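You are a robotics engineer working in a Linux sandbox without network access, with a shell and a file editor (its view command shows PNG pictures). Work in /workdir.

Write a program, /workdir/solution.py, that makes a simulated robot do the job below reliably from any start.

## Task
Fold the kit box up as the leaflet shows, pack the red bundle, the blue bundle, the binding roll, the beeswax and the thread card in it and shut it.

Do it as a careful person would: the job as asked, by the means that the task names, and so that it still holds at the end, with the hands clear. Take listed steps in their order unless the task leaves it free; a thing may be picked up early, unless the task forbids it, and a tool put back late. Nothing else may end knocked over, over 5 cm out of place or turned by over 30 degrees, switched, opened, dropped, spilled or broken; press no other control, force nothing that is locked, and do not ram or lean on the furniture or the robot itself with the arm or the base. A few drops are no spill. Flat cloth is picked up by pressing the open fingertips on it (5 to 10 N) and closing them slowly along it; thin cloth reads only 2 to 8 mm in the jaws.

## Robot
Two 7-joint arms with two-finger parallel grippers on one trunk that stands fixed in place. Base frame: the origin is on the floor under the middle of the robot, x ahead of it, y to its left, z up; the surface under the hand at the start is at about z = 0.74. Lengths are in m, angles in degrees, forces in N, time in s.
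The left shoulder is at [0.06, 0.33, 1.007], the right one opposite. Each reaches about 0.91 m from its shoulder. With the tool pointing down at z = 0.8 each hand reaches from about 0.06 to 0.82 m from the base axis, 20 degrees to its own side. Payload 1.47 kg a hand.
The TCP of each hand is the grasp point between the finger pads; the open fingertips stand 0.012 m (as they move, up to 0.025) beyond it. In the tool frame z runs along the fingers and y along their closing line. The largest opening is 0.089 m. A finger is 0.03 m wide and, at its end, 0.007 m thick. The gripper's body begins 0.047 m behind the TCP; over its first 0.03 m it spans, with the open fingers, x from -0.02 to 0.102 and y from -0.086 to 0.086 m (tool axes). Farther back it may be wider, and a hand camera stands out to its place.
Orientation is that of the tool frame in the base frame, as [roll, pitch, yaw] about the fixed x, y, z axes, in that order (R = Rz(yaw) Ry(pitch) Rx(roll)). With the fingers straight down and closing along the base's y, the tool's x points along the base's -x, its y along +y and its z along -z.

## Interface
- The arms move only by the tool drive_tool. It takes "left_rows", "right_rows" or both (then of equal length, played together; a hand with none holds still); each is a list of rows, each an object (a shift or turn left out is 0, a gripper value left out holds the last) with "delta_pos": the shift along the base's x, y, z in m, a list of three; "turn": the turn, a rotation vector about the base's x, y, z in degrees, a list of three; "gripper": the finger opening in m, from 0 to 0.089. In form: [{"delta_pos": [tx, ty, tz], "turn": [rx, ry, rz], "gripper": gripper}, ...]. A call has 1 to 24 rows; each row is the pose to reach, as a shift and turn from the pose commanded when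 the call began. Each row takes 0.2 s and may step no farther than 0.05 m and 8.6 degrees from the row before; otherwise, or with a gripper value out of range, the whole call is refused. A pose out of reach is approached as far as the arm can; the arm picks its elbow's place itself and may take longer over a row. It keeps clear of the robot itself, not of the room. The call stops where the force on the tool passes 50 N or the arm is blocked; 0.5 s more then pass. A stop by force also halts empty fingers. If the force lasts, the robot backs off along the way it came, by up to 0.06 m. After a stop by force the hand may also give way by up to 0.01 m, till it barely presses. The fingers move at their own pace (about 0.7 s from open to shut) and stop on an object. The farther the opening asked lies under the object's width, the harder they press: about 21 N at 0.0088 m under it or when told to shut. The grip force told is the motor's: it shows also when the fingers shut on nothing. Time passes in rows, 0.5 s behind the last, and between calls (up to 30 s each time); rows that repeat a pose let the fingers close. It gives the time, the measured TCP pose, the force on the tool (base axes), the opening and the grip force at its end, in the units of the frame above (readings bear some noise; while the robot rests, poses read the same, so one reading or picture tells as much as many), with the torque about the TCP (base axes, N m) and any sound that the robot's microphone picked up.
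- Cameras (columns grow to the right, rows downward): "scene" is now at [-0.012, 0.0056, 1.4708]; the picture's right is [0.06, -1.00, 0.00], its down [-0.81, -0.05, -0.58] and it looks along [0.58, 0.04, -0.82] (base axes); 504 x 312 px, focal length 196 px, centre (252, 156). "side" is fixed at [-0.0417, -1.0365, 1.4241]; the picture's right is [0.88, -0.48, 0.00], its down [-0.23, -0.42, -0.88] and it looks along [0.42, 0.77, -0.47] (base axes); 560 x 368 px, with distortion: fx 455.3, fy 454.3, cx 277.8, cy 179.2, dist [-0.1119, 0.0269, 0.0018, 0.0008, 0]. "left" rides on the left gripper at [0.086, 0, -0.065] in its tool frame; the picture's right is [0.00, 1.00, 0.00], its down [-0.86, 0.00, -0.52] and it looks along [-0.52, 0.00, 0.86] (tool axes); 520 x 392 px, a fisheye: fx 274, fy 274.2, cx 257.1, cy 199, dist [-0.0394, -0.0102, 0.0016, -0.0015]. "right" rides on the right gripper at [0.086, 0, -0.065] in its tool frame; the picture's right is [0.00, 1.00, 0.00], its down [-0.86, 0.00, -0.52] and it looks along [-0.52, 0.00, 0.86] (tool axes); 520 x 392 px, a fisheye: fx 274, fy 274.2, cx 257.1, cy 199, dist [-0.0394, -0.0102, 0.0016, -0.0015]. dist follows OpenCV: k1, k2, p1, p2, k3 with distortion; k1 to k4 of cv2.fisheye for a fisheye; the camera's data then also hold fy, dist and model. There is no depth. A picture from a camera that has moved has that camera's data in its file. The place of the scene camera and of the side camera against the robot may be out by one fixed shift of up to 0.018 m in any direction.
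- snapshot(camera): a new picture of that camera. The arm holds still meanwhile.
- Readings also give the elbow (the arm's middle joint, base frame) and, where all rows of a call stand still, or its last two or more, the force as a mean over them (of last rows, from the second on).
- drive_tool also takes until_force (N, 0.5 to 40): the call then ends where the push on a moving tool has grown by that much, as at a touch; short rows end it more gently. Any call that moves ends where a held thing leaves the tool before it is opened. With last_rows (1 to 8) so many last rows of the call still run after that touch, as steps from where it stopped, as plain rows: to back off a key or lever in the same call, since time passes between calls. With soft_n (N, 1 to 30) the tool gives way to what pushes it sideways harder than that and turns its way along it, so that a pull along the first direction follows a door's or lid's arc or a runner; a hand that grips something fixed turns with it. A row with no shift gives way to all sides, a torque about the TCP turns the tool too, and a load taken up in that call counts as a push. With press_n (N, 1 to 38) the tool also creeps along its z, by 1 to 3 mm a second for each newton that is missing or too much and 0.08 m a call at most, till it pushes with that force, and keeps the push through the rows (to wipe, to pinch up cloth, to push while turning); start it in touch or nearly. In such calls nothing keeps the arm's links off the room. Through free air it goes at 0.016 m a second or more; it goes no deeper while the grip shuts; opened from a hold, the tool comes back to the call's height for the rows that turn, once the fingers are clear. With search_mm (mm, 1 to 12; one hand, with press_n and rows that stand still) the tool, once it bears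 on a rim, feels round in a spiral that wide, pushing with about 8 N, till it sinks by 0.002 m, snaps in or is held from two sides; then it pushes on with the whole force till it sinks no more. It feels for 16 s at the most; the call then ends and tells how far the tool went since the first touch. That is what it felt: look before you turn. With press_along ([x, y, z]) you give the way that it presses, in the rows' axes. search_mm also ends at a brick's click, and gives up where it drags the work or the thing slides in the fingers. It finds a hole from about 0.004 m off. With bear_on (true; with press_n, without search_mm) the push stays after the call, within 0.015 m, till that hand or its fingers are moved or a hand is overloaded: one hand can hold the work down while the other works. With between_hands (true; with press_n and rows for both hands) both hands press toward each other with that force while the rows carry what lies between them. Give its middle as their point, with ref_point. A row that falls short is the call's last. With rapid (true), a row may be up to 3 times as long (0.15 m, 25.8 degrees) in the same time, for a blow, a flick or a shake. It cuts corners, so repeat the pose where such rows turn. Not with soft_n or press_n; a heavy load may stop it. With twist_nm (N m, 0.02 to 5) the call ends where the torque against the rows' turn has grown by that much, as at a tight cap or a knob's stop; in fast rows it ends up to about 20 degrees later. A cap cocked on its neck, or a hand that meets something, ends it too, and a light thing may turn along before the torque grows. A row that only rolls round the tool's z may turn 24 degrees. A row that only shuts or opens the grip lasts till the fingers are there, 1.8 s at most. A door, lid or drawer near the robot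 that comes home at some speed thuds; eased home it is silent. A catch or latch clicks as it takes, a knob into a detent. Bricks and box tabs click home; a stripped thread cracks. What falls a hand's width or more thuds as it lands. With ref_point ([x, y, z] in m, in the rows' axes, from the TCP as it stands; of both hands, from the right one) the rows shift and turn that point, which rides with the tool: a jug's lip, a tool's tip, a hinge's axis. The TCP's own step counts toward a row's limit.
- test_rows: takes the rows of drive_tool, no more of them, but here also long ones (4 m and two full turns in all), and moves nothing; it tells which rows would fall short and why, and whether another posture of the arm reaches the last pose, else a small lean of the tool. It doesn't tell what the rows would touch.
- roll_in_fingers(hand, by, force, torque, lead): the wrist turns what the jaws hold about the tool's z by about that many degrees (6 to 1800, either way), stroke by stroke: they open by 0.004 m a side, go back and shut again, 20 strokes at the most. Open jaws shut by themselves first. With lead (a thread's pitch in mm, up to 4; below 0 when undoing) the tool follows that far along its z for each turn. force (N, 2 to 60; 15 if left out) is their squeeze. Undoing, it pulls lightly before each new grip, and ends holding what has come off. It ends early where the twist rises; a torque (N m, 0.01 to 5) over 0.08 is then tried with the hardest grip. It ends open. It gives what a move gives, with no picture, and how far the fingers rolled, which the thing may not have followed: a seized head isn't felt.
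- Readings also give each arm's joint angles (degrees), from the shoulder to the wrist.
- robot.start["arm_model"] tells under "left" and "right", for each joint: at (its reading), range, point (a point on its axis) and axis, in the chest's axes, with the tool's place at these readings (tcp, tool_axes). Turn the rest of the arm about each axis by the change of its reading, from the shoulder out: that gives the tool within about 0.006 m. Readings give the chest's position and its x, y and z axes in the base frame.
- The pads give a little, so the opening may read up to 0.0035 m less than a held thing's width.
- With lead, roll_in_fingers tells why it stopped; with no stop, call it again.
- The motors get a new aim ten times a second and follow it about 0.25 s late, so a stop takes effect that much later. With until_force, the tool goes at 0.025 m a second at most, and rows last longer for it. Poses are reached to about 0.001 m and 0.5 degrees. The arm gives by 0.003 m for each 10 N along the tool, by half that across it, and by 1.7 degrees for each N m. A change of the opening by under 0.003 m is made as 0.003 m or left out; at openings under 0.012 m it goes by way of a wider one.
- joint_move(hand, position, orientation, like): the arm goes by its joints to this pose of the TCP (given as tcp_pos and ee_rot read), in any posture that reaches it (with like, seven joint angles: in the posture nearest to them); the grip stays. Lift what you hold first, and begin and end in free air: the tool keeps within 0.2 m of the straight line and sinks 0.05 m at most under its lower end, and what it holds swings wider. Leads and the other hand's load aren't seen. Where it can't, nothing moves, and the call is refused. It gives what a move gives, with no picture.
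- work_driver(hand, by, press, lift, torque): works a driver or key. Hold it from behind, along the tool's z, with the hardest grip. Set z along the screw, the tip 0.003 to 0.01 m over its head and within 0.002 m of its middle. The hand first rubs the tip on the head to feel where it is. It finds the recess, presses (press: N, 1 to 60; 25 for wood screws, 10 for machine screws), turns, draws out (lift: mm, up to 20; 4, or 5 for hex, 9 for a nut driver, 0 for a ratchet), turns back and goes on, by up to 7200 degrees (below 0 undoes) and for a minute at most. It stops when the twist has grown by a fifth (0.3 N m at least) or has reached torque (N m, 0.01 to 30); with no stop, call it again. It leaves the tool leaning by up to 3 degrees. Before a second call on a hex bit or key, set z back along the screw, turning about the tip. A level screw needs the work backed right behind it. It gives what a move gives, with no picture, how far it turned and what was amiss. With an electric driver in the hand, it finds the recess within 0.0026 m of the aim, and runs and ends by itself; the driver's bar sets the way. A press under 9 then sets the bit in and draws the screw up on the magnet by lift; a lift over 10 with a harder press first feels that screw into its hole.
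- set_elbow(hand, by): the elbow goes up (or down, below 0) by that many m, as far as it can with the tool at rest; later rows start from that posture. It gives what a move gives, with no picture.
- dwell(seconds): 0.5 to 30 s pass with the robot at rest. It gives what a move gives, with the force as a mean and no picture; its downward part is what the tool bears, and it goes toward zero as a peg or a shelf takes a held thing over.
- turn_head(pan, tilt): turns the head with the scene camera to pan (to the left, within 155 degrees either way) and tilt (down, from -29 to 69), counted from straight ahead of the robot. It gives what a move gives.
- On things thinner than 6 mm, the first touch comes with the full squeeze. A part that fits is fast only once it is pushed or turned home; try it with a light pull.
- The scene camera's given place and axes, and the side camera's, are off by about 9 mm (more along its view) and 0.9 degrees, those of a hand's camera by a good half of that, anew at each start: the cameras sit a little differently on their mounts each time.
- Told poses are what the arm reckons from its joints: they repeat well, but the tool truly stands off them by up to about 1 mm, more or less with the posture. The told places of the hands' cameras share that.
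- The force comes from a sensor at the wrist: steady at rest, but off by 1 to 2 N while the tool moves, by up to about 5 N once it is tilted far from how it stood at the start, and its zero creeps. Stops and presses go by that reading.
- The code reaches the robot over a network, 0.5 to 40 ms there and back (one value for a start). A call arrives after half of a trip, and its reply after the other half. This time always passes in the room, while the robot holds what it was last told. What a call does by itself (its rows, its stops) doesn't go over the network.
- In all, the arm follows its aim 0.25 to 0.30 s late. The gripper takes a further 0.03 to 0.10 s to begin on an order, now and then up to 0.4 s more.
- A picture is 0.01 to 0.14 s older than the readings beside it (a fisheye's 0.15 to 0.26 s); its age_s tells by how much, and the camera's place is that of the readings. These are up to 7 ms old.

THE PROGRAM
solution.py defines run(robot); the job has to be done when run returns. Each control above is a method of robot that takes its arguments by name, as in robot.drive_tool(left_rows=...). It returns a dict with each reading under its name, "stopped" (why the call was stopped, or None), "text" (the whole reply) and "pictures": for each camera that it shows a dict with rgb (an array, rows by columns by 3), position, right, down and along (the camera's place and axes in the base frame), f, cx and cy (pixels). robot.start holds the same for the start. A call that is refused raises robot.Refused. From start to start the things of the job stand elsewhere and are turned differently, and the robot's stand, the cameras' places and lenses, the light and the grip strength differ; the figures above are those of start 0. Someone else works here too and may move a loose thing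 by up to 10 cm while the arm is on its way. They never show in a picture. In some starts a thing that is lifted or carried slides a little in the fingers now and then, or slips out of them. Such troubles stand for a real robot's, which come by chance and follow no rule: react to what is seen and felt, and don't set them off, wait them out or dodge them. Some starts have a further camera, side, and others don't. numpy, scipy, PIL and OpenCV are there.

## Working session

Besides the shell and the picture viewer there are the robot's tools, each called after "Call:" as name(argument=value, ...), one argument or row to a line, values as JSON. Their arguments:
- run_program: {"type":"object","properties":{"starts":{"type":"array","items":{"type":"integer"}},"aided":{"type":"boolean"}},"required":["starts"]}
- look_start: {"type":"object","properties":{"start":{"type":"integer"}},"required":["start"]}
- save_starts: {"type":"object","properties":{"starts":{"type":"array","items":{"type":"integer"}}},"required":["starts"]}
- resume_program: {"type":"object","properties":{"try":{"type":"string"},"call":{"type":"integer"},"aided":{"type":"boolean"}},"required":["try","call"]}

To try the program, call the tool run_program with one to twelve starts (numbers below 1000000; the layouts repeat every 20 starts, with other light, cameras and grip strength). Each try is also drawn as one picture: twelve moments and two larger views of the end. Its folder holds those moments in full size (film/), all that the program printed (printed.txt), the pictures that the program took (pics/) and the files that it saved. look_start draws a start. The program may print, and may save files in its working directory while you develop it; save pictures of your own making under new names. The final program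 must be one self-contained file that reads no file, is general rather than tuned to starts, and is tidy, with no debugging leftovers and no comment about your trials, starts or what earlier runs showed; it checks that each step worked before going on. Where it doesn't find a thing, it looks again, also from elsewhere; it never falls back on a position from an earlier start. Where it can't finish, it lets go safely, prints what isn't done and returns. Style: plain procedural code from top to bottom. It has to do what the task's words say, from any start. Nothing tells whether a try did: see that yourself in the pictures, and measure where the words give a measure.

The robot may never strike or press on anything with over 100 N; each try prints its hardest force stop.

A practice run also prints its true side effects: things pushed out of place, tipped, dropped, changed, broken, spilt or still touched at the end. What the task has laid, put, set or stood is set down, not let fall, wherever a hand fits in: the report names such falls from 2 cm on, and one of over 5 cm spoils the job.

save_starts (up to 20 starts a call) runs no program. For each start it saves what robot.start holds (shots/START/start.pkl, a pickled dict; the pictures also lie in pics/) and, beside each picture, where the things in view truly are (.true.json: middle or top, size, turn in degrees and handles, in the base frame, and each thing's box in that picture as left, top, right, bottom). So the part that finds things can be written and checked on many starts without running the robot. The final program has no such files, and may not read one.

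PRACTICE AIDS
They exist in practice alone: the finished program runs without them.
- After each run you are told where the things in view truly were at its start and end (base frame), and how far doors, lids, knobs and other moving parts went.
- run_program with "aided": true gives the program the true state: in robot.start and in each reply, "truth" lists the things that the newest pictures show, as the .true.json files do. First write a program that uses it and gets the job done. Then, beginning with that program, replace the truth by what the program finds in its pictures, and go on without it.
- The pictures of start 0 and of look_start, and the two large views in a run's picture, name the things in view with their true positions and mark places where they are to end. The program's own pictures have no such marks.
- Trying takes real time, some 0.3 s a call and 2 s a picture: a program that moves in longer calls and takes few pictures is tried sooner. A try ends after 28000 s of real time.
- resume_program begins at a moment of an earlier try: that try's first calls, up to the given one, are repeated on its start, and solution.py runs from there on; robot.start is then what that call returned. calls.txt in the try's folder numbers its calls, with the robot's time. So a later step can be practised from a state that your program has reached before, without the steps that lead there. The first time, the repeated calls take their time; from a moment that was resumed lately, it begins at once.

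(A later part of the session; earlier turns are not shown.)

Call:
run_program(
  starts=[96,81,80,94,83,84,86,87,90,91,93,95],
  aided=true,
)

```text
start 96: the program ran to its end; ended at 1178 s after 807 calls; force stops 0; side effects: none; picture: runs/053_start96/film.png
truly, at the start (base frame, m): kit box middle [0.35, 0.05, 0.741], turned -174.0 degrees; red bundle middle [0.464, 0.353, 0.749], turned 133.0 degrees; kit box inside top [0.35, 0.048, 0.743], turned -174.0 degrees; blue bundle middle [0.674, 0.315, 0.749], turned -120.0 degrees; binding roll middle [0.287, -0.365, 0.75], turned -51.0 degrees; beeswax middle [0.527, -0.44, 0.749], turned -117.0 degrees; thread card middle [0.403, -0.452, 0.748], turned 108.0 degrees; kit box left lid wing middle [0.479, -0.178, 0.741], turned to 0.0 degrees (shut 90.0, open 0.0); kit box lid flap middle [0.384, -0.296, 0.741], turned to 0.0 degrees (shut 90.0, open 0.0); kit box left front ear middle [0.453, 0.183, 0.741], turned to -0.0 degrees (shut 90.0, open 0.0); kit box left side middle [0.465, 0.061, 0.741], turned to 0.0 degrees (shut 90.0, open 0.0); kit box lid middle [0.373, -0.185, 0.741], turned to 0.0 degrees (shut 90.0, open 0.0); kit box front wall middle [0.338, 0.17, 0.741], turned to -0.0 degrees (shut 90.0, open 0.0); kit box wall top middle [0.336, 0.197, 0.741], turned to -0.0 degrees (shut 90.0, open 0.0); kit box leaflet middle [0.679, -0.078, 0.873], turned -91.0 degrees; kit box inner wall middle [0.333, 0.224, 0.741], turned to 0.0 degrees (shut 90.0, open 0.0)
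truly, at the end (base frame, m): kit box middle [0.413, 0.091, 0.741], turned -180.0 degrees; red bundle middle [0.459, 0.046, 0.752], turned 90.0 degrees; kit box inside top [0.413, 0.089, 0.743], turned -180.0 degrees; blue bundle middle [0.381, 0.084, 0.752], turned -180.0 degrees; binding roll middle [0.377, 0.027, 0.753], turned 29.0 degrees; beeswax middle [0.459, 0.139, 0.752], turned -120.0 degrees; thread card middle [0.377, 0.139, 0.751], turned 179.0 degrees; kit box lid middle [0.413, 0.084, 0.788], turned to 93.3 degrees (shut 90.0, open 0.0); kit box wall top middle [0.412, 0.184, 0.79], turned to 88.1 degrees (shut 90.0, open 0.0); kit box left lid wing middle [0.501, 0.087, 0.769], turned to 88.1 degrees (shut 90.0, open 0.0); kit box left side middle [0.505, 0.091, 0.766], turned to 89.3 degrees (shut 90.0, open 0.0); kit box left front ear middle [0.475, 0.185, 0.766], turned to 89.6 degrees (shut 90.0, open 0.0); kit box lid flap middle [0.412, 0.176, 0.768], turned to 86.3 degrees (shut 90.0, open 0.0); kit box left back ear middle [0.478, -0.002, 0.766], turned to 89.4 degrees (shut 90.0, open 0.0); kit box inner wall middle [0.412, 0.181, 0.766], turned to 91.0 degrees (shut 90.0, open 0.0); kit box front wall middle [0.412, 0.188, 0.766], turned to 89.4 degrees (shut 90.0, open 0.0)
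truly, parts that move: kit box left lid wing turns from 90 (shut) to 0 (open) degrees: 0 at the start, 0 to 148.9 on the way, 88.1 at the end; kit box lid flap turns from 90 (shut) to 0 (open) degrees: 0 at the start, 0 to 104.7 on the way, 86.3 at the end; kit box left front ear turns from 90 (shut) to 0 (open) degrees: -0 at the start, -13.6 to 152 on the way, 89.6 at the end; kit box left side turns from 90 (shut) to 0 (open) degrees: 0 at the start, 0 to 141 on the way, 89.3 at the end; kit box lid turns from 90 (shut) to 0 (open) degrees: 0 at the start, -3.3 to 93.3 on the way, 93.3 at the end; kit box front wall turns from 90 (shut) to 0 (open) degrees: -0 at the start, -0 to 90.6 on the way, 89.4 at the end; kit box wall top turns from 90 (shut) to 0 (open) degrees: -0 at the start, -0.1 to 88.5 on the way, 88.1 at the end; kit box inner wall turns from 90 (shut) to 0 (open) degrees: 0 at the start, 0 to 123.7 on the way, 91 at the end

start 81: the program ran to its end; ended at 1159 s after 748 calls; force stops 0; side effects: none; picture: runs/053_start81/film.png
truly, at the start (base frame, m): kit box middle [0.568, -0.009, 0.741], turned 38.0 degrees; red bundle middle [0.636, 0.43, 0.749], turned -144.0 degrees; kit box inside top [0.567, -0.007, 0.743], turned 38.0 degrees; blue bundle middle [0.444, 0.388, 0.749], turned -17.0 degrees; binding roll middle [0.603, -0.293, 0.75], turned 92.0 degrees; beeswax middle [0.696, -0.241, 0.749], turned 93.0 degrees; thread card middle [0.553, -0.428, 0.748], turned -101.0 degrees; kit box lid middle [0.422, 0.177, 0.741], turned to 0.0 degrees (shut 90.0, open 0.0); kit box back wall middle [0.494, 0.086, 0.741], turned to -0.0 degrees (shut 90.0, open 0.0); kit box left lid wing middle [0.337, 0.115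, 0.741], turned to 0.0 degrees (shut 90.0, open 0.0); kit box left back ear middle [0.403, 0.015, 0.741], turned to 0.0 degrees (shut 90.0, open 0.0); kit box right lid wing middle [0.503, 0.245, 0.741], turned to 0.0 degrees (shut 90.0, open 0.0); kit box right back ear middle [0.585, 0.157, 0.741], turned to 0.0 degrees (shut 90.0, open 0.0); kit box lid flap middle [0.354, 0.265, 0.741], turned to 0.0 degrees (shut 90.0, open 0.0); kit box left side middle [0.477, -0.08, 0.741], turned to 0.0 degrees (shut 90.0, open 0.0); kit box left front ear middle [0.553, -0.176, 0.741], turned to -0.0 degrees (shut 90.0, open 0.0)
truly, at the end (base frame, m): kit box middle [0.527, -0.088, 0.741], turned -1.0 degrees; red bundle middle [0.575, -0.047, 0.752], turned 89.0 degrees; kit box inside top [0.527, -0.087, 0.743], turned -1.0 degrees; blue bundle middle [0.499, -0.082, 0.752], turned -1.0 degrees; binding roll middle [0.491, -0.027, 0.753], turned 178.0 degrees; beeswax middle [0.573, -0.136, 0.752], turned 120.0 degrees; thread card middle [0.49, -0.142, 0.751], turned -1.0 degrees; kit box lid middle [0.527, -0.081, 0.79], turned to 92.3 degrees (shut 90.0, open 0.0); kit box right lid wing middle [0.615, -0.086, 0.771], turned to 87.6 degrees (shut 90.0, open 0.0); kit box wall top middle [0.525, -0.182, 0.79], turned to 85.7 degrees (shut 90.0, open 0.0); kit box right side middle [0.619, -0.09, 0.766], turned to 89.1 degrees (shut 90.0, open 0.0); kit box lid flap middle [0.525, -0.174, 0.771], turned to 87.3 degrees (shut 90.0, open 0.0); kit box right front ear middle [0.588, -0.183, 0.766], turned to 89.6 degrees (shut 90.0, open 0.0); kit box right back ear middle [0.594, 0.004, 0.766], turned to 89.4 degrees (shut 90.0, open 0.0); kit box inner wall middle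 [0.525, -0.178, 0.766], turned to 93.4 degrees (shut 90.0, open 0.0); kit box front wall middle [0.525, -0.185, 0.766], turned to 89.4 degrees (shut 90.0, open 0.0)
truly, parts that move: kit box lid turns from 90 (shut) to 0 (open) degrees: 0 at the start, -3.2 to 92.3 on the way, 92.3 at the end; kit box back wall turns from 90 (shut) to 0 (open) degrees: -0 at the start, -0.5 to 90.5 on the way, 87.3 at the end; kit box left lid wing turns from 90 (shut) to 0 (open) degrees: 0 at the start, 0 to 158.5 on the way, 93.9 at the end; kit box left back ear turns from 90 (shut) to 0 (open) degrees: 0 at the start, -16.8 to 152.2 on the way, 89.4 at the end; kit box right lid wing turns from 90 (shut) to 0 (open) degrees: 0 at the start, 0 to 146.2 on the way, 87.6 at the end; kit box right back ear turns from 90 (shut) to 0 (open) degrees: 0 at the start, -12.2 to 151.7 on the way, 89.4 at the end; kit box lid flap turns from 90 (shut) to 0 (open) degrees: 0 at the start, 0 to 103.2 on the way, 87.3 at the end; kit box left side turns from 90 (shut) to 0 (open) degrees: 0 at the start, 0 to 142.1 on the way, 89.1 at the end

start 80: the program ran to its end; ended at 1448 s after 975 calls; force stops 3, the hardest at 50 N; side effects: none; picture: runs/053_start80/film.png
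truly, at the start (base frame, m): kit box middle [0.439, 0.138, 0.741], turned 154.0 degrees; red bundle middle [0.43, 0.472, 0.749], turned 112.0 degrees; kit box inside top [0.439, 0.137, 0.743], turned 154.0 degrees; blue bundle middle [0.671, 0.326, 0.749], turned -91.0 degrees; binding roll middle [0.53, -0.173, 0.75], turned -59.0 degrees; beeswax middle [0.395, -0.43, 0.749], turned 24.0 degrees; thread card middle [0.744, -0.265, 0.748], turned -120.0 degrees; kit box front wall middle [0.492, 0.247, 0.741], turned to -0.0 degrees (shut 90.0, open 0.0); kit box wall top middle [0.504, 0.272, 0.741], turned to -0.0 degrees (shut 90.0, open 0.0); kit box inner wall middle [0.515, 0.296, 0.741], turned to 0.0 degrees (shut 90.0, open 0.0); kit box right front ear middle [0.389, 0.299, 0.741], turned to -0.0 degrees (shut 90.0, open 0.0); kit box left front ear middle [0.597, 0.198, 0.741], turned to -0.0 degrees (shut 90.0, open 0.0); kit box right side middle [0.335, 0.189, 0.741], turned to 0.0 degrees (shut 90.0, open 0.0); kit box left side middle [0.544, 0.088, 0.741], turned to 0.0 degrees (shut 90.0, open 0.0); kit box left lid wing middle [0.431, -0.123, 0.741], turned to 0.0 degrees (shut 90.0, open 0.0); kit box lid middle [0.337, -0.075, 0.741], turned to 0.0 degrees (shut 90.0, open 0.0)
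truly, at the end (base frame, m): kit box middle [0.475, 0.088, 0.741], turned -180.0 degrees; red bundle middle [0.522, 0.046, 0.752], turned 89.0 degrees; kit box inside top [0.475, 0.086, 0.743], turned -180.0 degrees; blue bundle middle [0.449, 0.083, 0.752], turned 0.0 degrees; binding roll middle [0.438, 0.027, 0.753], turned 11.0 degrees; beeswax middle [0.522, 0.137, 0.752], turned 0.0 degrees; thread card middle [0.441, 0.14, 0.751], turned 0.0 degrees; kit box lid middle [0.475, 0.081, 0.79], turned to 92.5 degrees (shut 90.0, open 0.0); kit box wall top middle [0.475, 0.181, 0.79], turned to 86.0 degrees (shut 90.0, open 0.0); kit box left lid wing middle [0.563, 0.084, 0.771], turned to 87.7 degrees (shut 90.0, open 0.0); kit box left side middle [0.567, 0.088, 0.766], turned to 89.2 degrees (shut 90.0, open 0.0); kit box lid flap middle [0.475, 0.173, 0.77], turned to 87.0 degrees (shut 90.0, open 0.0); kit box left front ear middle [0.538, 0.181, 0.766], turned to 89.6 degrees (shut 90.0, open 0.0); kit box inner wall middle [0.475, 0.177, 0.766], turned to 93.1 degrees (shut 90.0, open 0.0); kit box left back ear middle [0.541, -0.006, 0.766], turned to 89.4 degrees (shut 90.0, open 0.0); kit box front wall middle [0.475, 0.185, 0.766], turned to 89.4 degrees (shut 90.0, open 0.0)
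truly, parts that move: kit box front wall turns from 90 (shut) to 0 (open) degrees: -0 at the start, -0 to 90.6 on the way, 89.4 at the end; kit box wall top turns from 90 (shut) to 0 (open) degrees: -0 at the start, -0.1 to 87.7 on the way, 86 at the end; kit box inner wall turns from 90 (shut) to 0 (open) degrees: 0 at the start, 0 to 124 on the way, 93.1 at the end; kit box right front ear turns from 90 (shut) to 0 (open) degrees: -0 at the start, -15.7 to 156 on the way, 89.6 at the end; kit box left front ear turns from 90 (shut) to 0 (open) degrees: -0 at the start, -12.1 to 151.2 on the way, 89.6 at the end; kit box right side turns from 90 (shut) to 0 (open) degrees: 0 at the start, 0 to 141.8 on the way, 89.2 at the end; kit box left side turns from 90 (shut) to 0 (open) degrees: 0 at the start, 0 to 140.3 on the way, 89.2 at the end; kit box left lid wing turns from 90 (shut) to 0 (open) degrees: 0 at the start, 0 to 144.8 on the way, 87.7 at the end

start 94: the program ran to its end; ended at 1265 s after 832 calls; force stops 2, the hardest at 64 N; side effects: kit box front is still touched; kit box roll is still touched; kit box lid is still touched; picture: runs/053_start94/film.png
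truly, at the start (base frame, m): kit box middle [0.542, -0.059, 0.741], turned 167.0 degrees; red bundle middle [0.523, 0.254, 0.749], turned -155.0 degrees; kit box inside top [0.542, -0.061, 0.743], turned 167.0 degrees; blue bundle middle [0.716, 0.241, 0.749], turned 159.0 degrees; binding roll middle [0.537, -0.489, 0.75], turned 179.0 degrees; beeswax middle [0.689, -0.311, 0.749], turned 17.0 degrees; thread card middle [0.771, -0.338, 0.748], turned -76.0 degrees; kit box lid flap middle [0.465, -0.398, 0.741], turned to 0.0 degrees (shut 90.0, open 0.0); kit box lid middle [0.49, -0.289, 0.741], turned to 0.0 degrees (shut 90.0, open 0.0); kit box right front ear middle [0.456, 0.086, 0.741], turned to -0.0 degrees (shut 90.0, open 0.0); kit box right lid wing middle [0.386, -0.269, 0.741], turned to 0.0 degrees (shut 90.0, open 0.0); kit box left lid wing middle [0.592, -0.316, 0.741], turned to 0.0 degrees (shut 90.0, open 0.0); kit box wall top middle [0.575, 0.086, 0.741], turned to -0.0 degrees (shut 90.0, open 0.0); kit box front wall middle [0.569, 0.059, 0.741], turned to -0.0 degrees (shut 90.0, open 0.0); kit box inner wall middle [0.581, 0.112, 0.741], turned to 0.0 degrees (shut 90.0, open 0.0); kit box right side middle [0.429, -0.033, 0.741], turned to 0.0 degrees (shut 90.0, open 0.0)
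truly, at the end (base frame, m): kit box middle [0.496, 0.096, 0.741], turned -179.0 degrees; red bundle middle [0.546, 0.07, 0.752], turned 88.0 degrees; kit box inside top [0.496, 0.095, 0.743], turned -179.0 degrees; blue bundle middle [0.469, 0.09, 0.752], turned 180.0 degrees; binding roll middle [0.46, 0.038, 0.753], turned -78.0 degrees; beeswax middle [0.547, 0.144, 0.752], turned -60.0 degrees; thread card middle [0.462, 0.15, 0.751], turned 0.0 degrees; kit box wall top middle [0.494, 0.189, 0.79], turned to 84.8 degrees (shut 90.0, open 0.0); kit box lid flap middle [0.496, 0.099, 0.938], turned to 46.2 degrees (shut 90.0, open 0.0); kit box front wall middle [0.494, 0.193, 0.766], turned to 90.1 degrees (shut 90.0, open 0.0); kit box inner wall middle [0.494, 0.186, 0.766], turned to 94.3 degrees (shut 90.0, open 0.0); kit box lid middle [0.497, 0.029, 0.86], turned to 62.3 degrees (shut 90.0, open 0.0); kit box left front ear middle [0.556, 0.191, 0.766], turned to 89.7 degrees (shut 90.0, open 0.0); kit box right front ear middle [0.433, 0.188, 0.765], turned to 89.8 degrees (shut 90.0, open 0.0); kit box left lid wing middle [0.585, 0.048, 0.852], turned to 87.6 degrees (shut 90.0, open 0.0); kit box right lid wing middle [0.413, 0.044, 0.852], turned to 98.1 degrees (shut 90.0, open 0.0)
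truly, parts that move: kit box lid flap turns from 90 (shut) to 0 (open) degrees: 0 at the start, 0 to 104.7 on the way, 46.2 at the end; kit box lid turns from 90 (shut) to 0 (open) degrees: 0 at the start, 0 to 87.2 on the way, 62.3 at the end; kit box right front ear turns from 90 (shut) to 0 (open) degrees: -0 at the start, -17.8 to 155.9 on the way, 89.8 at the end; kit box right lid wing turns from 90 (shut) to 0 (open) degrees: 0 at the start, 0 to 162.3 on the way, 98.1 at the end; kit box left lid wing turns from 90 (shut) to 0 (open) degrees: 0 at the start, 0 to 149.5 on the way, 87.6 at the end; kit box wall top turns from 90 (shut) to 0 (open) degrees: -0 at the start, -0 to 86.3 on the way, 84.8 at the end; kit box front wall turns from 90 (shut) to 0 (open) degrees: -0 at the start, -0 to 90.6 on the way, 90.1 at the end; kit box inner wall turns from 90 (shut) to 0 (open) degrees: 0 at the start, 0 to 124.7 on the way, 94.3 at the end

start 83: the program ran to its end; ended at 1096 s after 728 calls; force stops 0; side effects: none; picture: runs/053_start83/film.png
truly, at the start (base frame, m): kit box middle [0.403, 0.081, 0.741], turned 179.0 degrees; red bundle middle [0.421, 0.422, 0.749], turned -9.0 degrees; kit box inside top [0.403, 0.08, 0.743], turned 179.0 degrees; blue bundle middle [0.439, 0.321, 0.749], turned 22.0 degrees; binding roll middle [0.597, -0.494, 0.75], turned 24.0 degrees; beeswax middle [0.319, -0.338, 0.749], turned -94.0 degrees; thread card middle [0.418, -0.518, 0.748], turned 160.0 degrees; kit box left side middle [0.519, 0.079, 0.741], turned to 0.0 degrees (shut 90.0, open 0.0); kit box left front ear middle [0.521, 0.202, 0.741], turned to -0.0 degrees (shut 90.0, open 0.0); kit box left back ear middle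 [0.516, -0.041, 0.741], turned to 0.0 degrees (shut 90.0, open 0.0); kit box leaflet middle [0.774, 0.048, 0.873], turned -90.0 degrees; kit box front wall middle [0.405, 0.202, 0.741], turned to -0.0 degrees (shut 90.0, open 0.0); kit box wall top middle [0.406, 0.23, 0.741], turned to -0.0 degrees (shut 90.0, open 0.0); kit box back wall middle [0.401, -0.039, 0.741], turned to -0.0 degrees (shut 90.0, open 0.0); kit box inner wall middle [0.406, 0.256, 0.741], turned to 0.0 degrees (shut 90.0, open 0.0); kit box lid flap middle [0.397, -0.266, 0.741], turned to 0.0 degrees (shut 90.0, open 0.0)
truly, at the end (base frame, m): kit box middle [0.47, 0.089, 0.741], turned -178.0 degrees; red bundle middle [0.519, 0.05, 0.752], turned -89.0 degrees; kit box inside top [0.47, 0.088, 0.743], turned -178.0 degrees; blue bundle middle [0.44, 0.083, 0.752], turned 1.0 degrees; binding roll middle [0.433, 0.026, 0.753], turned 130.0 degrees; beeswax middle [0.516, 0.137, 0.752], turned -59.0 degrees; thread card middle [0.432, 0.14, 0.751], turned -179.0 degrees; kit box lid middle [0.47, 0.082, 0.789], turned to 93.0 degrees (shut 90.0, open 0.0); kit box wall top middle [0.467, 0.183, 0.79], turned to 86.1 degrees (shut 90.0, open 0.0); kit box left lid wing middle [0.558, 0.088, 0.77], turned to 87.7 degrees (shut 90.0, open 0.0); kit box left side middle [0.562, 0.092, 0.766], turned to 89.3 degrees (shut 90.0, open 0.0); kit box lid flap middle [0.468, 0.175, 0.768], turned to 86.7 degrees (shut 90.0, open 0.0); kit box left front ear middle [0.53, 0.185, 0.766], turned to 89.6 degrees (shut 90.0, open 0.0); kit box left back ear middle [0.538, -0.002, 0.766], turned to 89.4 degrees (shut 90.0, open 0.0); kit box inner wall middle [0.467, 0.179, 0.766], turned to 93.0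 degrees (shut 90.0, open 0.0); kit box front wall middle [0.467, 0.186, 0.766], turned to 89.4 degrees (shut 90.0, open 0.0)
truly, parts that move: kit box left side turns from 90 (shut) to 0 (open) degrees: 0 at the start, 0 to 140.9 on the way, 89.3 at the end; kit box left front ear turns from 90 (shut) to 0 (open) degrees: -0 at the start, -13.4 to 151.5 on the way, 89.6 at the end; kit box left back ear turns from 90 (shut) to 0 (open) degrees: 0 at the start, -13.3 to 153.1 on the way, 89.4 at the end; kit box front wall turns from 90 (shut) to 0 (open) degrees: -0 at the start, -0 to 90.6 on the way, 89.4 at the end; kit box wall top turns from 90 (shut) to 0 (open) degrees: -0 at the start, -0.1 to 87.7 on the way, 86.1 at the end; kit box back wall turns from 90 (shut) to 0 (open) degrees: -0 at the start, -0.7 to 90.5 on the way, 87.4 at the end; kit box inner wall turns from 90 (shut) to 0 (open) degrees: 0 at the start, 0 to 123.8 on the way, 93 at the end; kit box lid flap turns from 90 (shut) to 0 (open) degrees: 0 at the start, 0 to 104.9 on the way, 86.7 at the end

start 84: the program ran to its end; ended at 1222 s after 813 calls; force stops 0; side effects: none; picture: runs/053_start84/film.png
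truly, at the start (base frame, m): kit box middle [0.366, 0.139, 0.741], turned 167.0 degrees; red bundle middle [0.416, 0.407, 0.749], turned 90.0 degrees; kit box inside top [0.365, 0.137, 0.743], turned 167.0 degrees; blue bundle middle [0.382, 0.614, 0.749], turned -32.0 degrees; binding roll middle [0.591, -0.325, 0.75], turned 148.0 degrees; beeswax middle [0.458, -0.312, 0.749], turned 80.0 degrees; thread card middle [0.604, -0.142, 0.748], turned 168.0 degrees; kit box wall top middle [0.4, 0.283, 0.741], turned to -0.0 degrees (shut 90.0, open 0.0); kit box inner wall middle [0.406, 0.309, 0.741], turned to 0.0 degrees (shut 90.0, open 0.0); kit box front wall middle [0.394, 0.257, 0.741], turned to -0.0 degrees (shut 90.0, open 0.0); kit box left front ear middle [0.507, 0.231, 0.741], turned to -0.0 degrees (shut 90.0, open 0.0); kit box right front ear middle [0.282, 0.285, 0.741], turned to -0.0 degrees (shut 90.0, open 0.0); kit box left lid wing middle [0.413, -0.119, 0.741], turned to 0.0 degrees (shut 90.0, open 0.0); kit box left side middle [0.478, 0.112, 0.741], turned to 0.0 degrees (shut 90.0, open 0.0); kit box leaflet middle [0.705, 0.242, 0.873], turned -83.0 degrees; kit box left back ear middle [0.45, -0.005, 0.741], turned to 0.0 degrees (shut 90.0, open 0.0)
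truly, at the end (base frame, m): kit box middle [0.446, 0.09, 0.741], turned -179.0 degrees; red bundle middle [0.493, 0.051, 0.752], turned 91.0 degrees; kit box inside top [0.447, 0.088, 0.743], turned -179.0 degrees; blue bundle middle [0.417, 0.083, 0.752], turned 2.0 degrees; binding roll middle [0.409, 0.024, 0.753], turned -125.0 degrees; beeswax middle [0.491, 0.137, 0.752], turned 61.0 degrees; thread card middle [0.409, 0.14, 0.751], turned -179.0 degrees; kit box lid middle [0.447, 0.083, 0.79], turned to 92.4 degrees (shut 90.0, open 0.0); kit box wall top middle [0.444, 0.183, 0.79], turned to 86.4 degrees (shut 90.0, open 0.0); kit box left lid wing middle [0.534, 0.088, 0.771], turned to 87.7 degrees (shut 90.0, open 0.0); kit box left side middle [0.538, 0.092, 0.766], turned to 89.2 degrees (shut 90.0, open 0.0); kit box lid flap middle [0.445, 0.175, 0.771], turned to 87.1 degrees (shut 90.0, open 0.0); kit box left front ear middle [0.507, 0.184, 0.766], turned to 89.6 degrees (shut 90.0, open 0.0); kit box left back ear middle [0.513, -0.002, 0.766], turned to 89.4 degrees (shut 90.0, open 0.0); kit box inner wall middle [0.445, 0.179, 0.766], turned to 92.7 degrees (shut 90.0, open 0.0); kit box front wall middle [0.444, 0.186, 0.766], turned to 89.4 degrees (shut 90.0, open 0.0)
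truly, parts that move: kit box wall top turns from 90 (shut) to 0 (open) degrees: -0 at the start, -0 to 88.1 on the way, 86.4 at the end; kit box inner wall turns from 90 (shut) to 0 (open) degrees: 0 at the start, 0 to 123.8 on the way, 92.7 at the end; kit box front wall turns from 90 (shut) to 0 (open) degrees: -0 at the start, -0 to 90.6 on the way, 89.4 at the end; kit box left front ear turns from 90 (shut) to 0 (open) degrees: -0 at the start, -12.4 to 152.5 on the way, 89.6 at the end; kit box right front ear turns from 90 (shut) to 0 (open) degrees: -0 at the start, -17.3 to 156.4 on the way, 89.6 at the end; kit box left lid wing turns from 90 (shut) to 0 (open) degrees: 0 at the start, 0 to 147.4 on the way, 87.7 at the end; kit box left side turns from 90 (shut) to 0 (open) degrees: 0 at the start, 0 to 140.5 on the way, 89.2 at the end; kit box left back ear turns from 90 (shut) to 0 (open) degrees: 0 at the start, -12.4 to 152.4 on the way, 89.4 at the end

start 86: the program ran to its end; ended at 1151 s after 735 calls; force stops 0; side effects: none; picture: runs/053_start86/film.png
truly, at the start (base frame, m): kit box middle [0.466, 0.225, 0.741], turned -152.0 degrees; red bundle middle [0.392, 0.666, 0.749], turned -61.0 degrees; kit box inside top [0.467, 0.224, 0.743], turned -152.0 degrees; blue bundle middle [0.6, 0.601, 0.749], turned 127.0 degrees; binding roll middle [0.33, -0.188, 0.75], turned -45.0 degrees; beeswax middle [0.514, -0.268, 0.749], turned 108.0 degrees; thread card middle [0.434, -0.164, 0.748], turned 135.0 degrees; kit box right lid wing middle [0.485, -0.036, 0.741], turned to 0.0 degrees (shut 90.0, open 0.0); kit box right back ear middle [0.421, 0.065, 0.741], turned to 0.0 degrees (shut 90.0, open 0.0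); kit box inner wall middle [0.384, 0.38, 0.741], turned to 0.0 degrees (shut 90.0, open 0.0); kit box left front ear middle [0.511, 0.388, 0.741], turned to -0.0 degrees (shut 90.0, open 0.0); kit box lid middle [0.577, 0.017, 0.741], turned to 0.0 degrees (shut 90.0, open 0.0); kit box wall top middle [0.397, 0.356, 0.741], turned to -0.0 degrees (shut 90.0, open 0.0); kit box front wall middle [0.41, 0.332, 0.741], turned to -0.0 degrees (shut 90.0, open 0.0); kit box back wall middle [0.523, 0.119, 0.741], turned to -0.0 degrees (shut 90.0, open 0.0); kit box lid flap middle [0.629, -0.082, 0.741], turned to 0.0 degrees (shut 90.0, open 0.0)
truly, at the end (base frame, m): kit box middle [0.479, 0.085, 0.741], turned 179.0 degrees; red bundle middle [0.52, 0.042, 0.752], turned -90.0 degrees; kit box inside top [0.479, 0.083, 0.743], turned 179.0 degrees; blue bundle middle [0.444, 0.078, 0.752], turned 179.0 degrees; binding roll middle [0.435, 0.023, 0.753], turned 8.0 degrees; beeswax middle [0.518, 0.132, 0.752], turned 120.0 degrees; thread card middle [0.436, 0.136, 0.751], turned 180.0 degrees; kit box lid middle [0.479, 0.079, 0.789], turned to 91.5 degrees (shut 90.0, open 0.0); kit box wall top middle [0.48, 0.178, 0.79], turned to 88.1 degrees (shut 90.0, open 0.0); kit box left lid wing middle [0.567, 0.081, 0.771], turned to 87.7 degrees (shut 90.0, open 0.0); kit box left side middle [0.571, 0.084, 0.766], turned to 89.2 degrees (shut 90.0, open 0.0); kit box lid flap middle [0.48, 0.17, 0.77], turned to 88.4 degrees (shut 90.0, open 0.0); kit box left front ear middle [0.543, 0.178, 0.766], turned to 89.6 degrees (shut 90.0, open 0.0); kit box inner wall middle [0.48, 0.174, 0.766], turned to 91.0 degrees (shut 90.0, open 0.0); kit box left back ear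 middle [0.543, -0.009, 0.766], turned to 89.5 degrees (shut 90.0, open 0.0); kit box front wall middle [0.48, 0.182, 0.766], turned to 89.3 degrees (shut 90.0, open 0.0)
truly, parts that move: kit box right lid wing turns from 90 (shut) to 0 (open) degrees: 0 at the start, 0 to 159.6 on the way, 95.4 at the end; kit box right back ear turns from 90 (shut) to 0 (open) degrees: 0 at the start, -71.4 to 158.3 on the way, 96.1 at the end; kit box inner wall turns from 90 (shut) to 0 (open) degrees: 0 at the start, 0 to 124.3 on the way, 91 at the end; kit box left front ear turns from 90 (shut) to 0 (open) degrees: -0 at the start, -12.8 to 150.4 on the way, 89.6 at the end; kit box lid turns from 90 (shut) to 0 (open) degrees: 0 at the start, -2.8 to 91.5 on the way, 91.5 at the end; kit box wall top turns from 90 (shut) to 0 (open) degrees: -0 at the start, -0.1 to 88.8 on the way, 88.1 at the end; kit box front wall turns from 90 (shut) to 0 (open) degrees: -0 at the start, -0 to 90.7 on the way, 89.3 at the end; kit box back wall turns from 90 (shut) to 0 (open) degrees: -0 at the start, -0.1 to 90.5 on the way, 88.6 at the end

start 87: the program ran to its end; ended at 1059 s after 684 calls; force stops 0; side effects: none; picture: runs/053_start87/film.png
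truly, at the start (base frame, m): kit box middle [0.529, 0.083, 0.741], turned 175.0 degrees; red bundle middle [0.501, 0.399, 0.749], turned -146.0 degrees; kit box inside top [0.529, 0.082, 0.743], turned 175.0 degrees; blue bundle middle [0.635, 0.437, 0.749], turned 118.0 degrees; binding roll middle [0.395, -0.362, 0.75], turned 82.0 degrees; beeswax middle [0.474, -0.441, 0.749], turned 81.0 degrees; thread card middle [0.532, -0.327, 0.748], turned 94.0 degrees; kit box right front ear middle [0.425, 0.215, 0.741], turned to -0.0 degrees (shut 90.0, open 0.0); kit box right side middle [0.414, 0.093, 0.741], turned to 0.0 degrees (shut 90.0, open 0.0); kit box front wall middle [0.54, 0.204, 0.741], turned to -0.0 degrees (shut 90.0, open 0.0); kit box wall top middle [0.542, 0.231, 0.741], turned to -0.0 degrees (shut 90.0, open 0.0); kit box inner wall middle [0.545, 0.258, 0.741], turned to 0.0 degrees (shut 90.0, open 0.0); kit box right lid wing middle [0.403, -0.146, 0.741], turned to 0.0 degrees (shut 90.0, open 0.0); kit box right back ear middle [0.404, -0.026, 0.741], turned to 0.0 degrees (shut 90.0, open 0.0); kit box lid middle [0.509, -0.152, 0.741], turned to 0.0 degrees (shut 90.0, open 0.0); kit box lid flap middle [0.499, -0.263, 0.741], turned to 0.0 degrees (shut 90.0, open 0.0)
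truly, at the end (base frame, m): kit box middle [0.496, 0.088, 0.741], turned 180.0 degrees; red bundle middle [0.54, 0.047, 0.752], turned 90.0 degrees; kit box inside top [0.496, 0.086, 0.743], turned 180.0 degrees; blue bundle middle [0.465, 0.081, 0.752], turned 180.0 degrees; binding roll middle [0.455, 0.026, 0.753], turned 172.0 degrees; beeswax middle [0.54, 0.135, 0.752], turned 60.0 degrees; thread card middle [0.457, 0.14, 0.751], turned 179.0 degrees; kit box lid middle [0.496, 0.081, 0.789], turned to 92.8 degrees (shut 90.0, open 0.0); kit box wall top middle [0.497, 0.181, 0.79], turned to 88.2 degrees (shut 90.0, open 0.0); kit box left lid wing middle [0.584, 0.083, 0.77], turned to 87.7 degrees (shut 90.0, open 0.0); kit box left side middle [0.588, 0.087, 0.766], turned to 89.2 degrees (shut 90.0, open 0.0); kit box lid flap middle [0.497, 0.173, 0.769], turned to 86.8 degrees (shut 90.0, open 0.0); kit box left front ear middle [0.56, 0.181, 0.766], turned to 89.6 degrees (shut 90.0, open 0.0); kit box inner wall middle [0.497, 0.177, 0.766], turned to 91.0 degrees (shut 90.0, open 0.0); kit box left back ear middle [0.56, -0.006, 0.766], turned to 89.4 degrees (shut 90.0, open 0.0); kit box front wall middle [0.497, 0.185, 0.766], turned to 89.4 degrees (shut 90.0, open 0.0)
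truly, parts that move: kit box right front ear turns from 90 (shut) to 0 (open) degrees: -0 at the start, -72.3 to 159.4 on the way, 89.6 at the end; kit box right side turns from 90 (shut) to 0 (open) degrees: 0 at the start, 0 to 158.8 on the way, 89.3 at the end; kit box front wall turns from 90 (shut) to 0 (open) degrees: -0 at the start, -0 to 90.8 on the way, 89.4 at the end; kit box wall top turns from 90 (shut) to 0 (open) degrees: -0 at the start, -0.1 to 89 on the way, 88.2 at the end; kit box inner wall turns from 90 (shut) to 0 (open) degrees: 0 at the start, 0 to 124.7 on the way, 91 at the end; kit box right lid wing turns from 90 (shut) to 0 (open) degrees: 0 at the start, 0 to 162 on the way, 96.1 at the end; kit box right back ear turns from 90 (shut) to 0 (open) degrees: 0 at the start, -72.3 to 157.1 on the way, 89.4 at the end; kit box lid turns from 90 (shut) to 0 (open) degrees: 0 at the start, -3.2 to 92.8 on the way, 92.8 at the end

start 90: the program ran to its end; ended at 1047 s after 670 calls; force stops 0; side effects: none; picture: runs/053_start90/film.png
truly, at the start (base frame, m): kit box middle [0.456, 0.128, 0.741], turned -178.0 degrees; red bundle middle [0.43, 0.529, 0.749], turned 47.0 degrees; kit box inside top [0.456, 0.126, 0.743], turned -178.0 degrees; blue bundle middle [0.576, 0.409, 0.749], turned -71.0 degrees; binding roll middle [0.372, -0.24, 0.75], turned 61.0 degrees; beeswax middle [0.458, -0.32, 0.749], turned 51.0 degrees; thread card middle [0.651, -0.17, 0.748], turned -69.0 degrees; kit box right lid wing middle [0.358, -0.115, 0.741], turned to 0.0 degrees (shut 90.0, open 0.0); kit box lid middle [0.464, -0.108, 0.741], turned to 0.0 degrees (shut 90.0, open 0.0); kit box right back ear middle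 [0.345, 0.004, 0.741], turned to 0.0 degrees (shut 90.0, open 0.0); kit box front wall middle [0.452, 0.249, 0.741], turned to -0.0 degrees (shut 90.0, open 0.0); kit box wall top middle [0.451, 0.276, 0.741], turned to -0.0 degrees (shut 90.0, open 0.0); kit box back wall middle [0.46, 0.007, 0.741], turned to -0.0 degrees (shut 90.0, open 0.0); kit box right front ear middle [0.336, 0.246, 0.741], turned to -0.0 degrees (shut 90.0, open 0.0); kit box lid flap middle [0.468, -0.219, 0.741], turned to 0.0 degrees (shut 90.0, open 0.0); kit box inner wall middle [0.45, 0.303, 0.741], turned to 0.0 degrees (shut 90.0, open 0.0)
truly, at the end (base frame, m): kit box middle [0.528, 0.081, 0.741], turned -180.0 degrees; red bundle middle [0.576, 0.04, 0.752], turned -90.0 degrees; kit box inside top [0.528, 0.08, 0.743], turned -180.0 degrees; blue bundle middle [0.498, 0.075, 0.752], turned 1.0 degrees; binding roll middle [0.491, 0.017, 0.753], turned 140.0 degrees; beeswax middle [0.575, 0.126, 0.752], turned 60.0 degrees; thread card middle [0.492, 0.133, 0.751], turned 1.0 degrees; kit box lid middle [0.528, 0.074, 0.79], turned to 92.6 degrees (shut 90.0, open 0.0); kit box wall top middle [0.527, 0.175, 0.79], turned to 88.3 degrees (shut 90.0, open 0.0); kit box left lid wing middle [0.615, 0.078, 0.771], turned to 87.7 degrees (shut 90.0, open 0.0); kit box left side middle [0.62, 0.082, 0.766], turned to 89.2 degrees (shut 90.0, open 0.0); kit box lid flap middle [0.527, 0.166, 0.77], turned to 87.0 degrees (shut 90.0, open 0.0); kit box left front ear middle [0.59, 0.175, 0.766], turned to 89.6 degrees (shut 90.0, open 0.0); kit box left back ear middle [0.593, -0.012, 0.766], turned to 89.4 degrees (shut 90.0, open 0.0); kit box inner wall middle [0.527, 0.171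, 0.766], turned to 90.8 degrees (shut 90.0, open 0.0); kit box front wall middle [0.527, 0.178, 0.766], turned to 89.4 degrees (shut 90.0, open 0.0)
truly, parts that move: kit box right lid wing turns from 90 (shut) to 0 (open) degrees: 0 at the start, 0 to 159.4 on the way, 94.6 at the end; kit box lid turns from 90 (shut) to 0 (open) degrees: 0 at the start, -3.3 to 92.6 on the way, 92.6 at the end; kit box right back ear turns from 90 (shut) to 0 (open) degrees: 0 at the start, -13.1 to 153.7 on the way, 89.4 at the end; kit box front wall turns from 90 (shut) to 0 (open) degrees: -0 at the start, -0 to 90.6 on the way, 89.4 at the end; kit box wall top turns from 90 (shut) to 0 (open) degrees: -0 at the start, -0.1 to 88.8 on the way, 88.3 at the end; kit box back wall turns from 90 (shut) to 0 (open) degrees: -0 at the start, -0.2 to 90.5 on the way, 87.4 at the end; kit box right front ear turns from 90 (shut) to 0 (open) degrees: -0 at the start, -13.2 to 156.4 on the way, 89.6 at the end; kit box lid flap turns from 90 (shut) to 0 (open) degrees: 0 at the start, 0 to 102.5 on the way, 87 at the end

start 91: the program ran to its end; ended at 1126 s after 743 calls; force stops 0; side effects: none; picture: runs/053_start91/film.png
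truly, at the start (base frame, m): kit box middle [0.431, 0.145, 0.741], turned -169.0 degrees; red bundle middle [0.456, 0.516, 0.749], turned 104.0 degrees; kit box inside top [0.431, 0.144, 0.743], turned -169.0 degrees; blue bundle middle [0.575, 0.35, 0.749], turned -24.0 degrees; binding roll middle [0.317, -0.363, 0.75], turned -162.0 degrees; beeswax middle [0.518, -0.34, 0.749], turned -38.0 degrees; thread card middle [0.301, -0.201, 0.748], turned -11.0 degrees; kit box front wall middle [0.408, 0.264, 0.741], turned to -0.0 degrees (shut 90.0, open 0.0); kit box wall top middle [0.403, 0.291, 0.741], turned to -0.0 degrees (shut 90.0, open 0.0); kit box inner wall middle [0.398, 0.318, 0.741], turned to 0.0 degrees (shut 90.0, open 0.0); kit box left front ear middle [0.521, 0.287, 0.741], turned to -0.0 degrees (shut 90.0, open 0.0); kit box lid flap middle [0.495, -0.196, 0.741], turned to 0.0 degrees (shut 90.0, open 0.0); kit box lid middle [0.474, -0.087, 0.741], turned to 0.0 degrees (shut 90.0, open 0.0); kit box right lid wing middle [0.371, -0.109, 0.741], turned to 0.0 degrees (shut 90.0, open 0.0); kit box left side middle [0.544, 0.167, 0.741], turned to 0.0 degrees (shut 90.0, open 0.0); kit box right front ear middle [0.294, 0.244, 0.741], turned to -0.0 degrees (shut 90.0, open 0.0)
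truly, at the end (base frame, m): kit box middle [0.471, 0.086, 0.741], turned -178.0 degrees; red bundle middle [0.519, 0.048, 0.752], turned 92.0 degrees; kit box inside top [0.471, 0.085, 0.743], turned -178.0 degrees; blue bundle middle [0.441, 0.078, 0.752], turned 2.0 degrees; binding roll middle [0.434, 0.024, 0.753], turned -76.0 degrees; beeswax middle [0.516, 0.135, 0.752], turned -58.0 degrees; thread card middle [0.431, 0.138, 0.751], turned 2.0 degrees; kit box lid middle [0.471, 0.079, 0.79], turned to 92.6 degrees (shut 90.0, open 0.0); kit box wall top middle [0.467, 0.18, 0.79], turned to 86.5 degrees (shut 90.0, open 0.0); kit box left lid wing middle [0.559, 0.086, 0.771], turned to 87.7 degrees (shut 90.0, open 0.0); kit box left side middle [0.563, 0.09, 0.766], turned to 89.2 degrees (shut 90.0, open 0.0); kit box lid flap middle [0.467, 0.172, 0.77], turned to 87.0 degrees (shut 90.0, open 0.0); kit box left front ear middle [0.53, 0.182, 0.766], turned to 89.6 degrees (shut 90.0, open 0.0); kit box inner wall middle [0.467, 0.176, 0.766], turned to 92.6 degrees (shut 90.0, open 0.0); kit box left back ear middle [0.539, -0.004, 0.766], turned to 89.4 degrees (shut 90.0, open 0.0); kit box front wall middle [0.467, 0.183, 0.766], turned to 89.4 degrees (shut 90.0, open 0.0)
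truly, parts that move: kit box front wall turns from 90 (shut) to 0 (open) degrees: -0 at the start, -0 to 90.6 on the way, 89.4 at the end; kit box wall top turns from 90 (shut) to 0 (open) degrees: -0 at the start, -0.1 to 88.1 on the way, 86.5 at the end; kit box inner wall turns from 90 (shut) to 0 (open) degrees: 0 at the start, 0 to 124.2 on the way, 92.6 at the end; kit box left front ear turns from 90 (shut) to 0 (open) degrees: -0 at the start, -13.3 to 152.1 on the way, 89.6 at the end; kit box lid flap turns from 90 (shut) to 0 (open) degrees: 0 at the start, 0 to 105.4 on the way, 87 at the end; kit box lid turns from 90 (shut) to 0 (open) degrees: 0 at the start, -3 to 92.6 on the way, 92.6 at the end; kit box right lid wing turns from 90 (shut) to 0 (open) degrees: 0 at the start, 0 to 162.6 on the way, 96.5 at the end; kit box left side turns from 90 (shut) to 0 (open) degrees: 0 at the start, 0 to 140.9 on the way, 89.2 at the end

start 93: the program ran to its end; ended at 1420 s after 936 calls; force stops 0; side effects: none; picture: runs/053_start93/film.png
truly, at the start (base frame, m): kit box middle [0.609, 0.256, 0.741], turned -166.0 degrees; red bundle middle [0.676, 0.597, 0.749], turned -114.0 degrees; kit box inside top [0.609, 0.254, 0.743], turned -166.0 degrees; blue bundle middle [0.53, 0.572, 0.749], turned 109.0 degrees; binding roll middle [0.431, 0.064, 0.75], turned -60.0 degrees; beeswax middle [0.529, -0.28, 0.749], turned -159.0 degrees; thread card middle [0.691, -0.244, 0.748], turned 96.0 degrees; kit box right lid wing middle [0.566, -0.002, 0.741], turned to 0.0 degrees (shut 90.0, open 0.0); kit box right back ear middle [0.527, 0.111, 0.741], turned to 0.0 degrees (shut 90.0, open 0.0); kit box lid middle [0.667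, 0.027, 0.741], turned to 0.0 degrees (shut 90.0, open 0.0); kit box right front ear middle [0.467, 0.346, 0.741], turned to -0.0 degrees (shut 90.0, open 0.0); kit box lid flap middle [0.695, -0.081, 0.741], turned to 0.0 degrees (shut 90.0, open 0.0); kit box back wall middle [0.639, 0.139, 0.741], turned to -0.0 degrees (shut 90.0, open 0.0); kit box right side middle [0.497, 0.227, 0.741], turned to 0.0 degrees (shut 90.0, open 0.0); kit box inner wall middle [0.566, 0.425, 0.741], turned to 0.0 degrees (shut 90.0, open 0.0); kit box wall top middle [0.572, 0.399, 0.741], turned to -0.0 degrees (shut 90.0, open 0.0)
truly, at the end (base frame, m): kit box middle [0.553, 0.087, 0.741], turned -179.0 degrees; red bundle middle [0.599, 0.046, 0.752], turned 91.0 degrees; kit box inside top [0.553, 0.086, 0.743], turned -179.0 degrees; blue bundle middle [0.52, 0.083, 0.752], turned -179.0 degrees; binding roll middle [0.515, 0.028, 0.753], turned -113.0 degrees; beeswax middle [0.597, 0.134, 0.752], turned -180.0 degrees; thread card middle [0.514, 0.138, 0.751], turned -179.0 degrees; kit box lid middle [0.553, 0.08, 0.789], turned to 92.7 degrees (shut 90.0, open 0.0); kit box wall top middle [0.552, 0.181, 0.79], turned to 86.7 degrees (shut 90.0, open 0.0); kit box left lid wing middle [0.641, 0.084, 0.77], turned to 87.7 degrees (shut 90.0, open 0.0); kit box left side middle [0.645, 0.088, 0.766], turned to 89.2 degrees (shut 90.0, open 0.0); kit box lid flap middle [0.552, 0.173, 0.769], turned to 86.9 degrees (shut 90.0, open 0.0); kit box left front ear middle [0.615, 0.181, 0.766], turned to 89.6 degrees (shut 90.0, open 0.0); kit box left back ear middle [0.619, -0.005, 0.766], turned to 89.4 degrees (shut 90.0, open 0.0); kit box inner wall middle [0.552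, 0.177, 0.766], turned to 92.5 degrees (shut 90.0, open 0.0); kit box front wall middle [0.552, 0.184, 0.766], turned to 89.4 degrees (shut 90.0, open 0.0)
truly, parts that move: kit box right lid wing turns from 90 (shut) to 0 (open) degrees: 0 at the start, 0 to 161.7 on the way, 95.7 at the end; kit box right back ear turns from 90 (shut) to 0 (open) degrees: 0 at the start, -68.8 to 155.5 on the way, 89.4 at the end; kit box lid turns from 90 (shut) to 0 (open) degrees: 0 at the start, -3.1 to 92.7 on the way, 92.7 at the end; kit box right front ear turns from 90 (shut) to 0 (open) degrees: -0 at the start, -68.8 to 159 on the way, 89.6 at the end; kit box lid flap turns from 90 (shut) to 0 (open) degrees: 0 at the start, 0 to 104.2 on the way, 86.9 at the end; kit box back wall turns from 90 (shut) to 0 (open) degrees: -0 at the start, -0.1 to 90.5 on the way, 87.4 at the end; kit box right side turns from 90 (shut) to 0 (open) degrees: 0 at the start, 0 to 157.7 on the way, 89.2 at the end; kit box inner wall turns from 90 (shut) to 0 (open) degrees: 0 at the start, 0 to 125.2 on the way, 92.5 at the end

start 95: the program ran to its end; ended at 1200 s after 778 calls; force stops 0; side effects: none; picture: runs/053_start95/film.png
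truly, at the start (base frame, m): kit box middle [0.486, 0.068, 0.741], turned -148.0 degrees; red bundle middle [0.452, 0.376, 0.749], turned -144.0 degrees; kit box inside top [0.487, 0.067, 0.743], turned -148.0 degrees; blue bundle middle [0.73, 0.441, 0.749], turned 164.0 degrees; binding roll middle [0.387, -0.212, 0.75], turned 142.0 degrees; beeswax middle [0.736, -0.386, 0.749], turned 102.0 degrees; thread card middle [0.595, -0.391, 0.748], turned -89.0 degrees; kit box front wall middle [0.423, 0.171, 0.741], turned to -0.0 degrees (shut 90.0, open 0.0); kit box wall top middle [0.408, 0.194, 0.741], turned to -0.0 degrees (shut 90.0, open 0.0); kit box inner wall middle [0.394, 0.217, 0.741], turned to 0.0 degrees (shut 90.0, open 0.0); kit box left front ear middle [0.52, 0.233, 0.741], turned to -0.0 degrees (shut 90.0, open 0.0); kit box right lid wing middle [0.522, -0.191, 0.741], turned to 0.0 degrees (shut 90.0, open 0.0); kit box right back ear middle [0.451, -0.095, 0.741], turned to 0.0 degrees (shut 90.0, open 0.0); kit box left side middle [0.585, 0.129, 0.741], turned to 0.0 degrees (shut 90.0, open 0.0); kit box right front ear middle [0.324, 0.112, 0.741], turned to -0.0 degrees (shut 90.0, open 0.0); kit box right side middle [0.388, 0.008, 0.741], turned to 0.0 degrees (shut 90.0, open 0.0)
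truly, at the end (base frame, m): kit box middle [0.5, 0.09, 0.741], turned -178.0 degrees; red bundle middle [0.549, 0.048, 0.752], turned 91.0 degrees; kit box inside top [0.5, 0.088, 0.743], turned -178.0 degrees; blue bundle middle [0.471, 0.081, 0.752], turned -179.0 degrees; binding roll middle [0.464, 0.025, 0.753], turned -149.0 degrees; beeswax middle [0.549, 0.139, 0.752], turned 61.0 degrees; thread card middle [0.464, 0.142, 0.751], turned 2.0 degrees; kit box lid middle [0.501, 0.082, 0.789], turned to 92.8 degrees (shut 90.0, open 0.0); kit box wall top middle [0.497, 0.183, 0.79], turned to 86.0 degrees (shut 90.0, open 0.0); kit box left lid wing middle [0.588, 0.088, 0.77], turned to 87.7 degrees (shut 90.0, open 0.0); kit box left side middle [0.592, 0.093, 0.766], turned to 89.2 degrees (shut 90.0, open 0.0); kit box lid flap middle [0.498, 0.175, 0.769], turned to 86.8 degrees (shut 90.0, open 0.0); kit box left front ear middle [0.56, 0.185, 0.766], turned to 89.6 degrees (shut 90.0, open 0.0); kit box left back ear middle [0.568, -0.002, 0.766], turned to 89.4 degrees (shut 90.0, open 0.0); kit box inner wall middle [0.497, 0.179, 0.766], turned to 93.1 degrees (shut 90.0, open 0.0); kit box front wall middle [0.497, 0.186, 0.766], turned to 89.4 degrees (shut 90.0, open 0.0)
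truly, parts that move: kit box front wall turns from 90 (shut) to 0 (open) degrees: -0 at the start, -0 to 90.6 on the way, 89.4 at the end; kit box wall top turns from 90 (shut) to 0 (open) degrees: -0 at the start, -0.1 to 87.8 on the way, 86 at the end; kit box inner wall turns from 90 (shut) to 0 (open) degrees: 0 at the start, 0 to 124.5 on the way, 93.1 at the end; kit box left front ear turns from 90 (shut) to 0 (open) degrees: -0 at the start, -65.9 to 152.3 on the way, 89.6 at the end; kit box right lid wing turns from 90 (shut) to 0 (open) degrees: 0 at the start, 0 to 158.8 on the way, 94.3 at the end; kit box right back ear turns from 90 (shut) to 0 (open) degrees: 0 at the start, -14.2 to 153.5 on the way, 89.4 at the end; kit box left side turns from 90 (shut) to 0 (open) degrees: 0 at the start, 0 to 156.9 on the way, 89.2 at the end; kit box right front ear turns from 90 (shut) to 0 (open) degrees: -0 at the start, -14.2 to 157.9 on the way, 89.6 at the end
```

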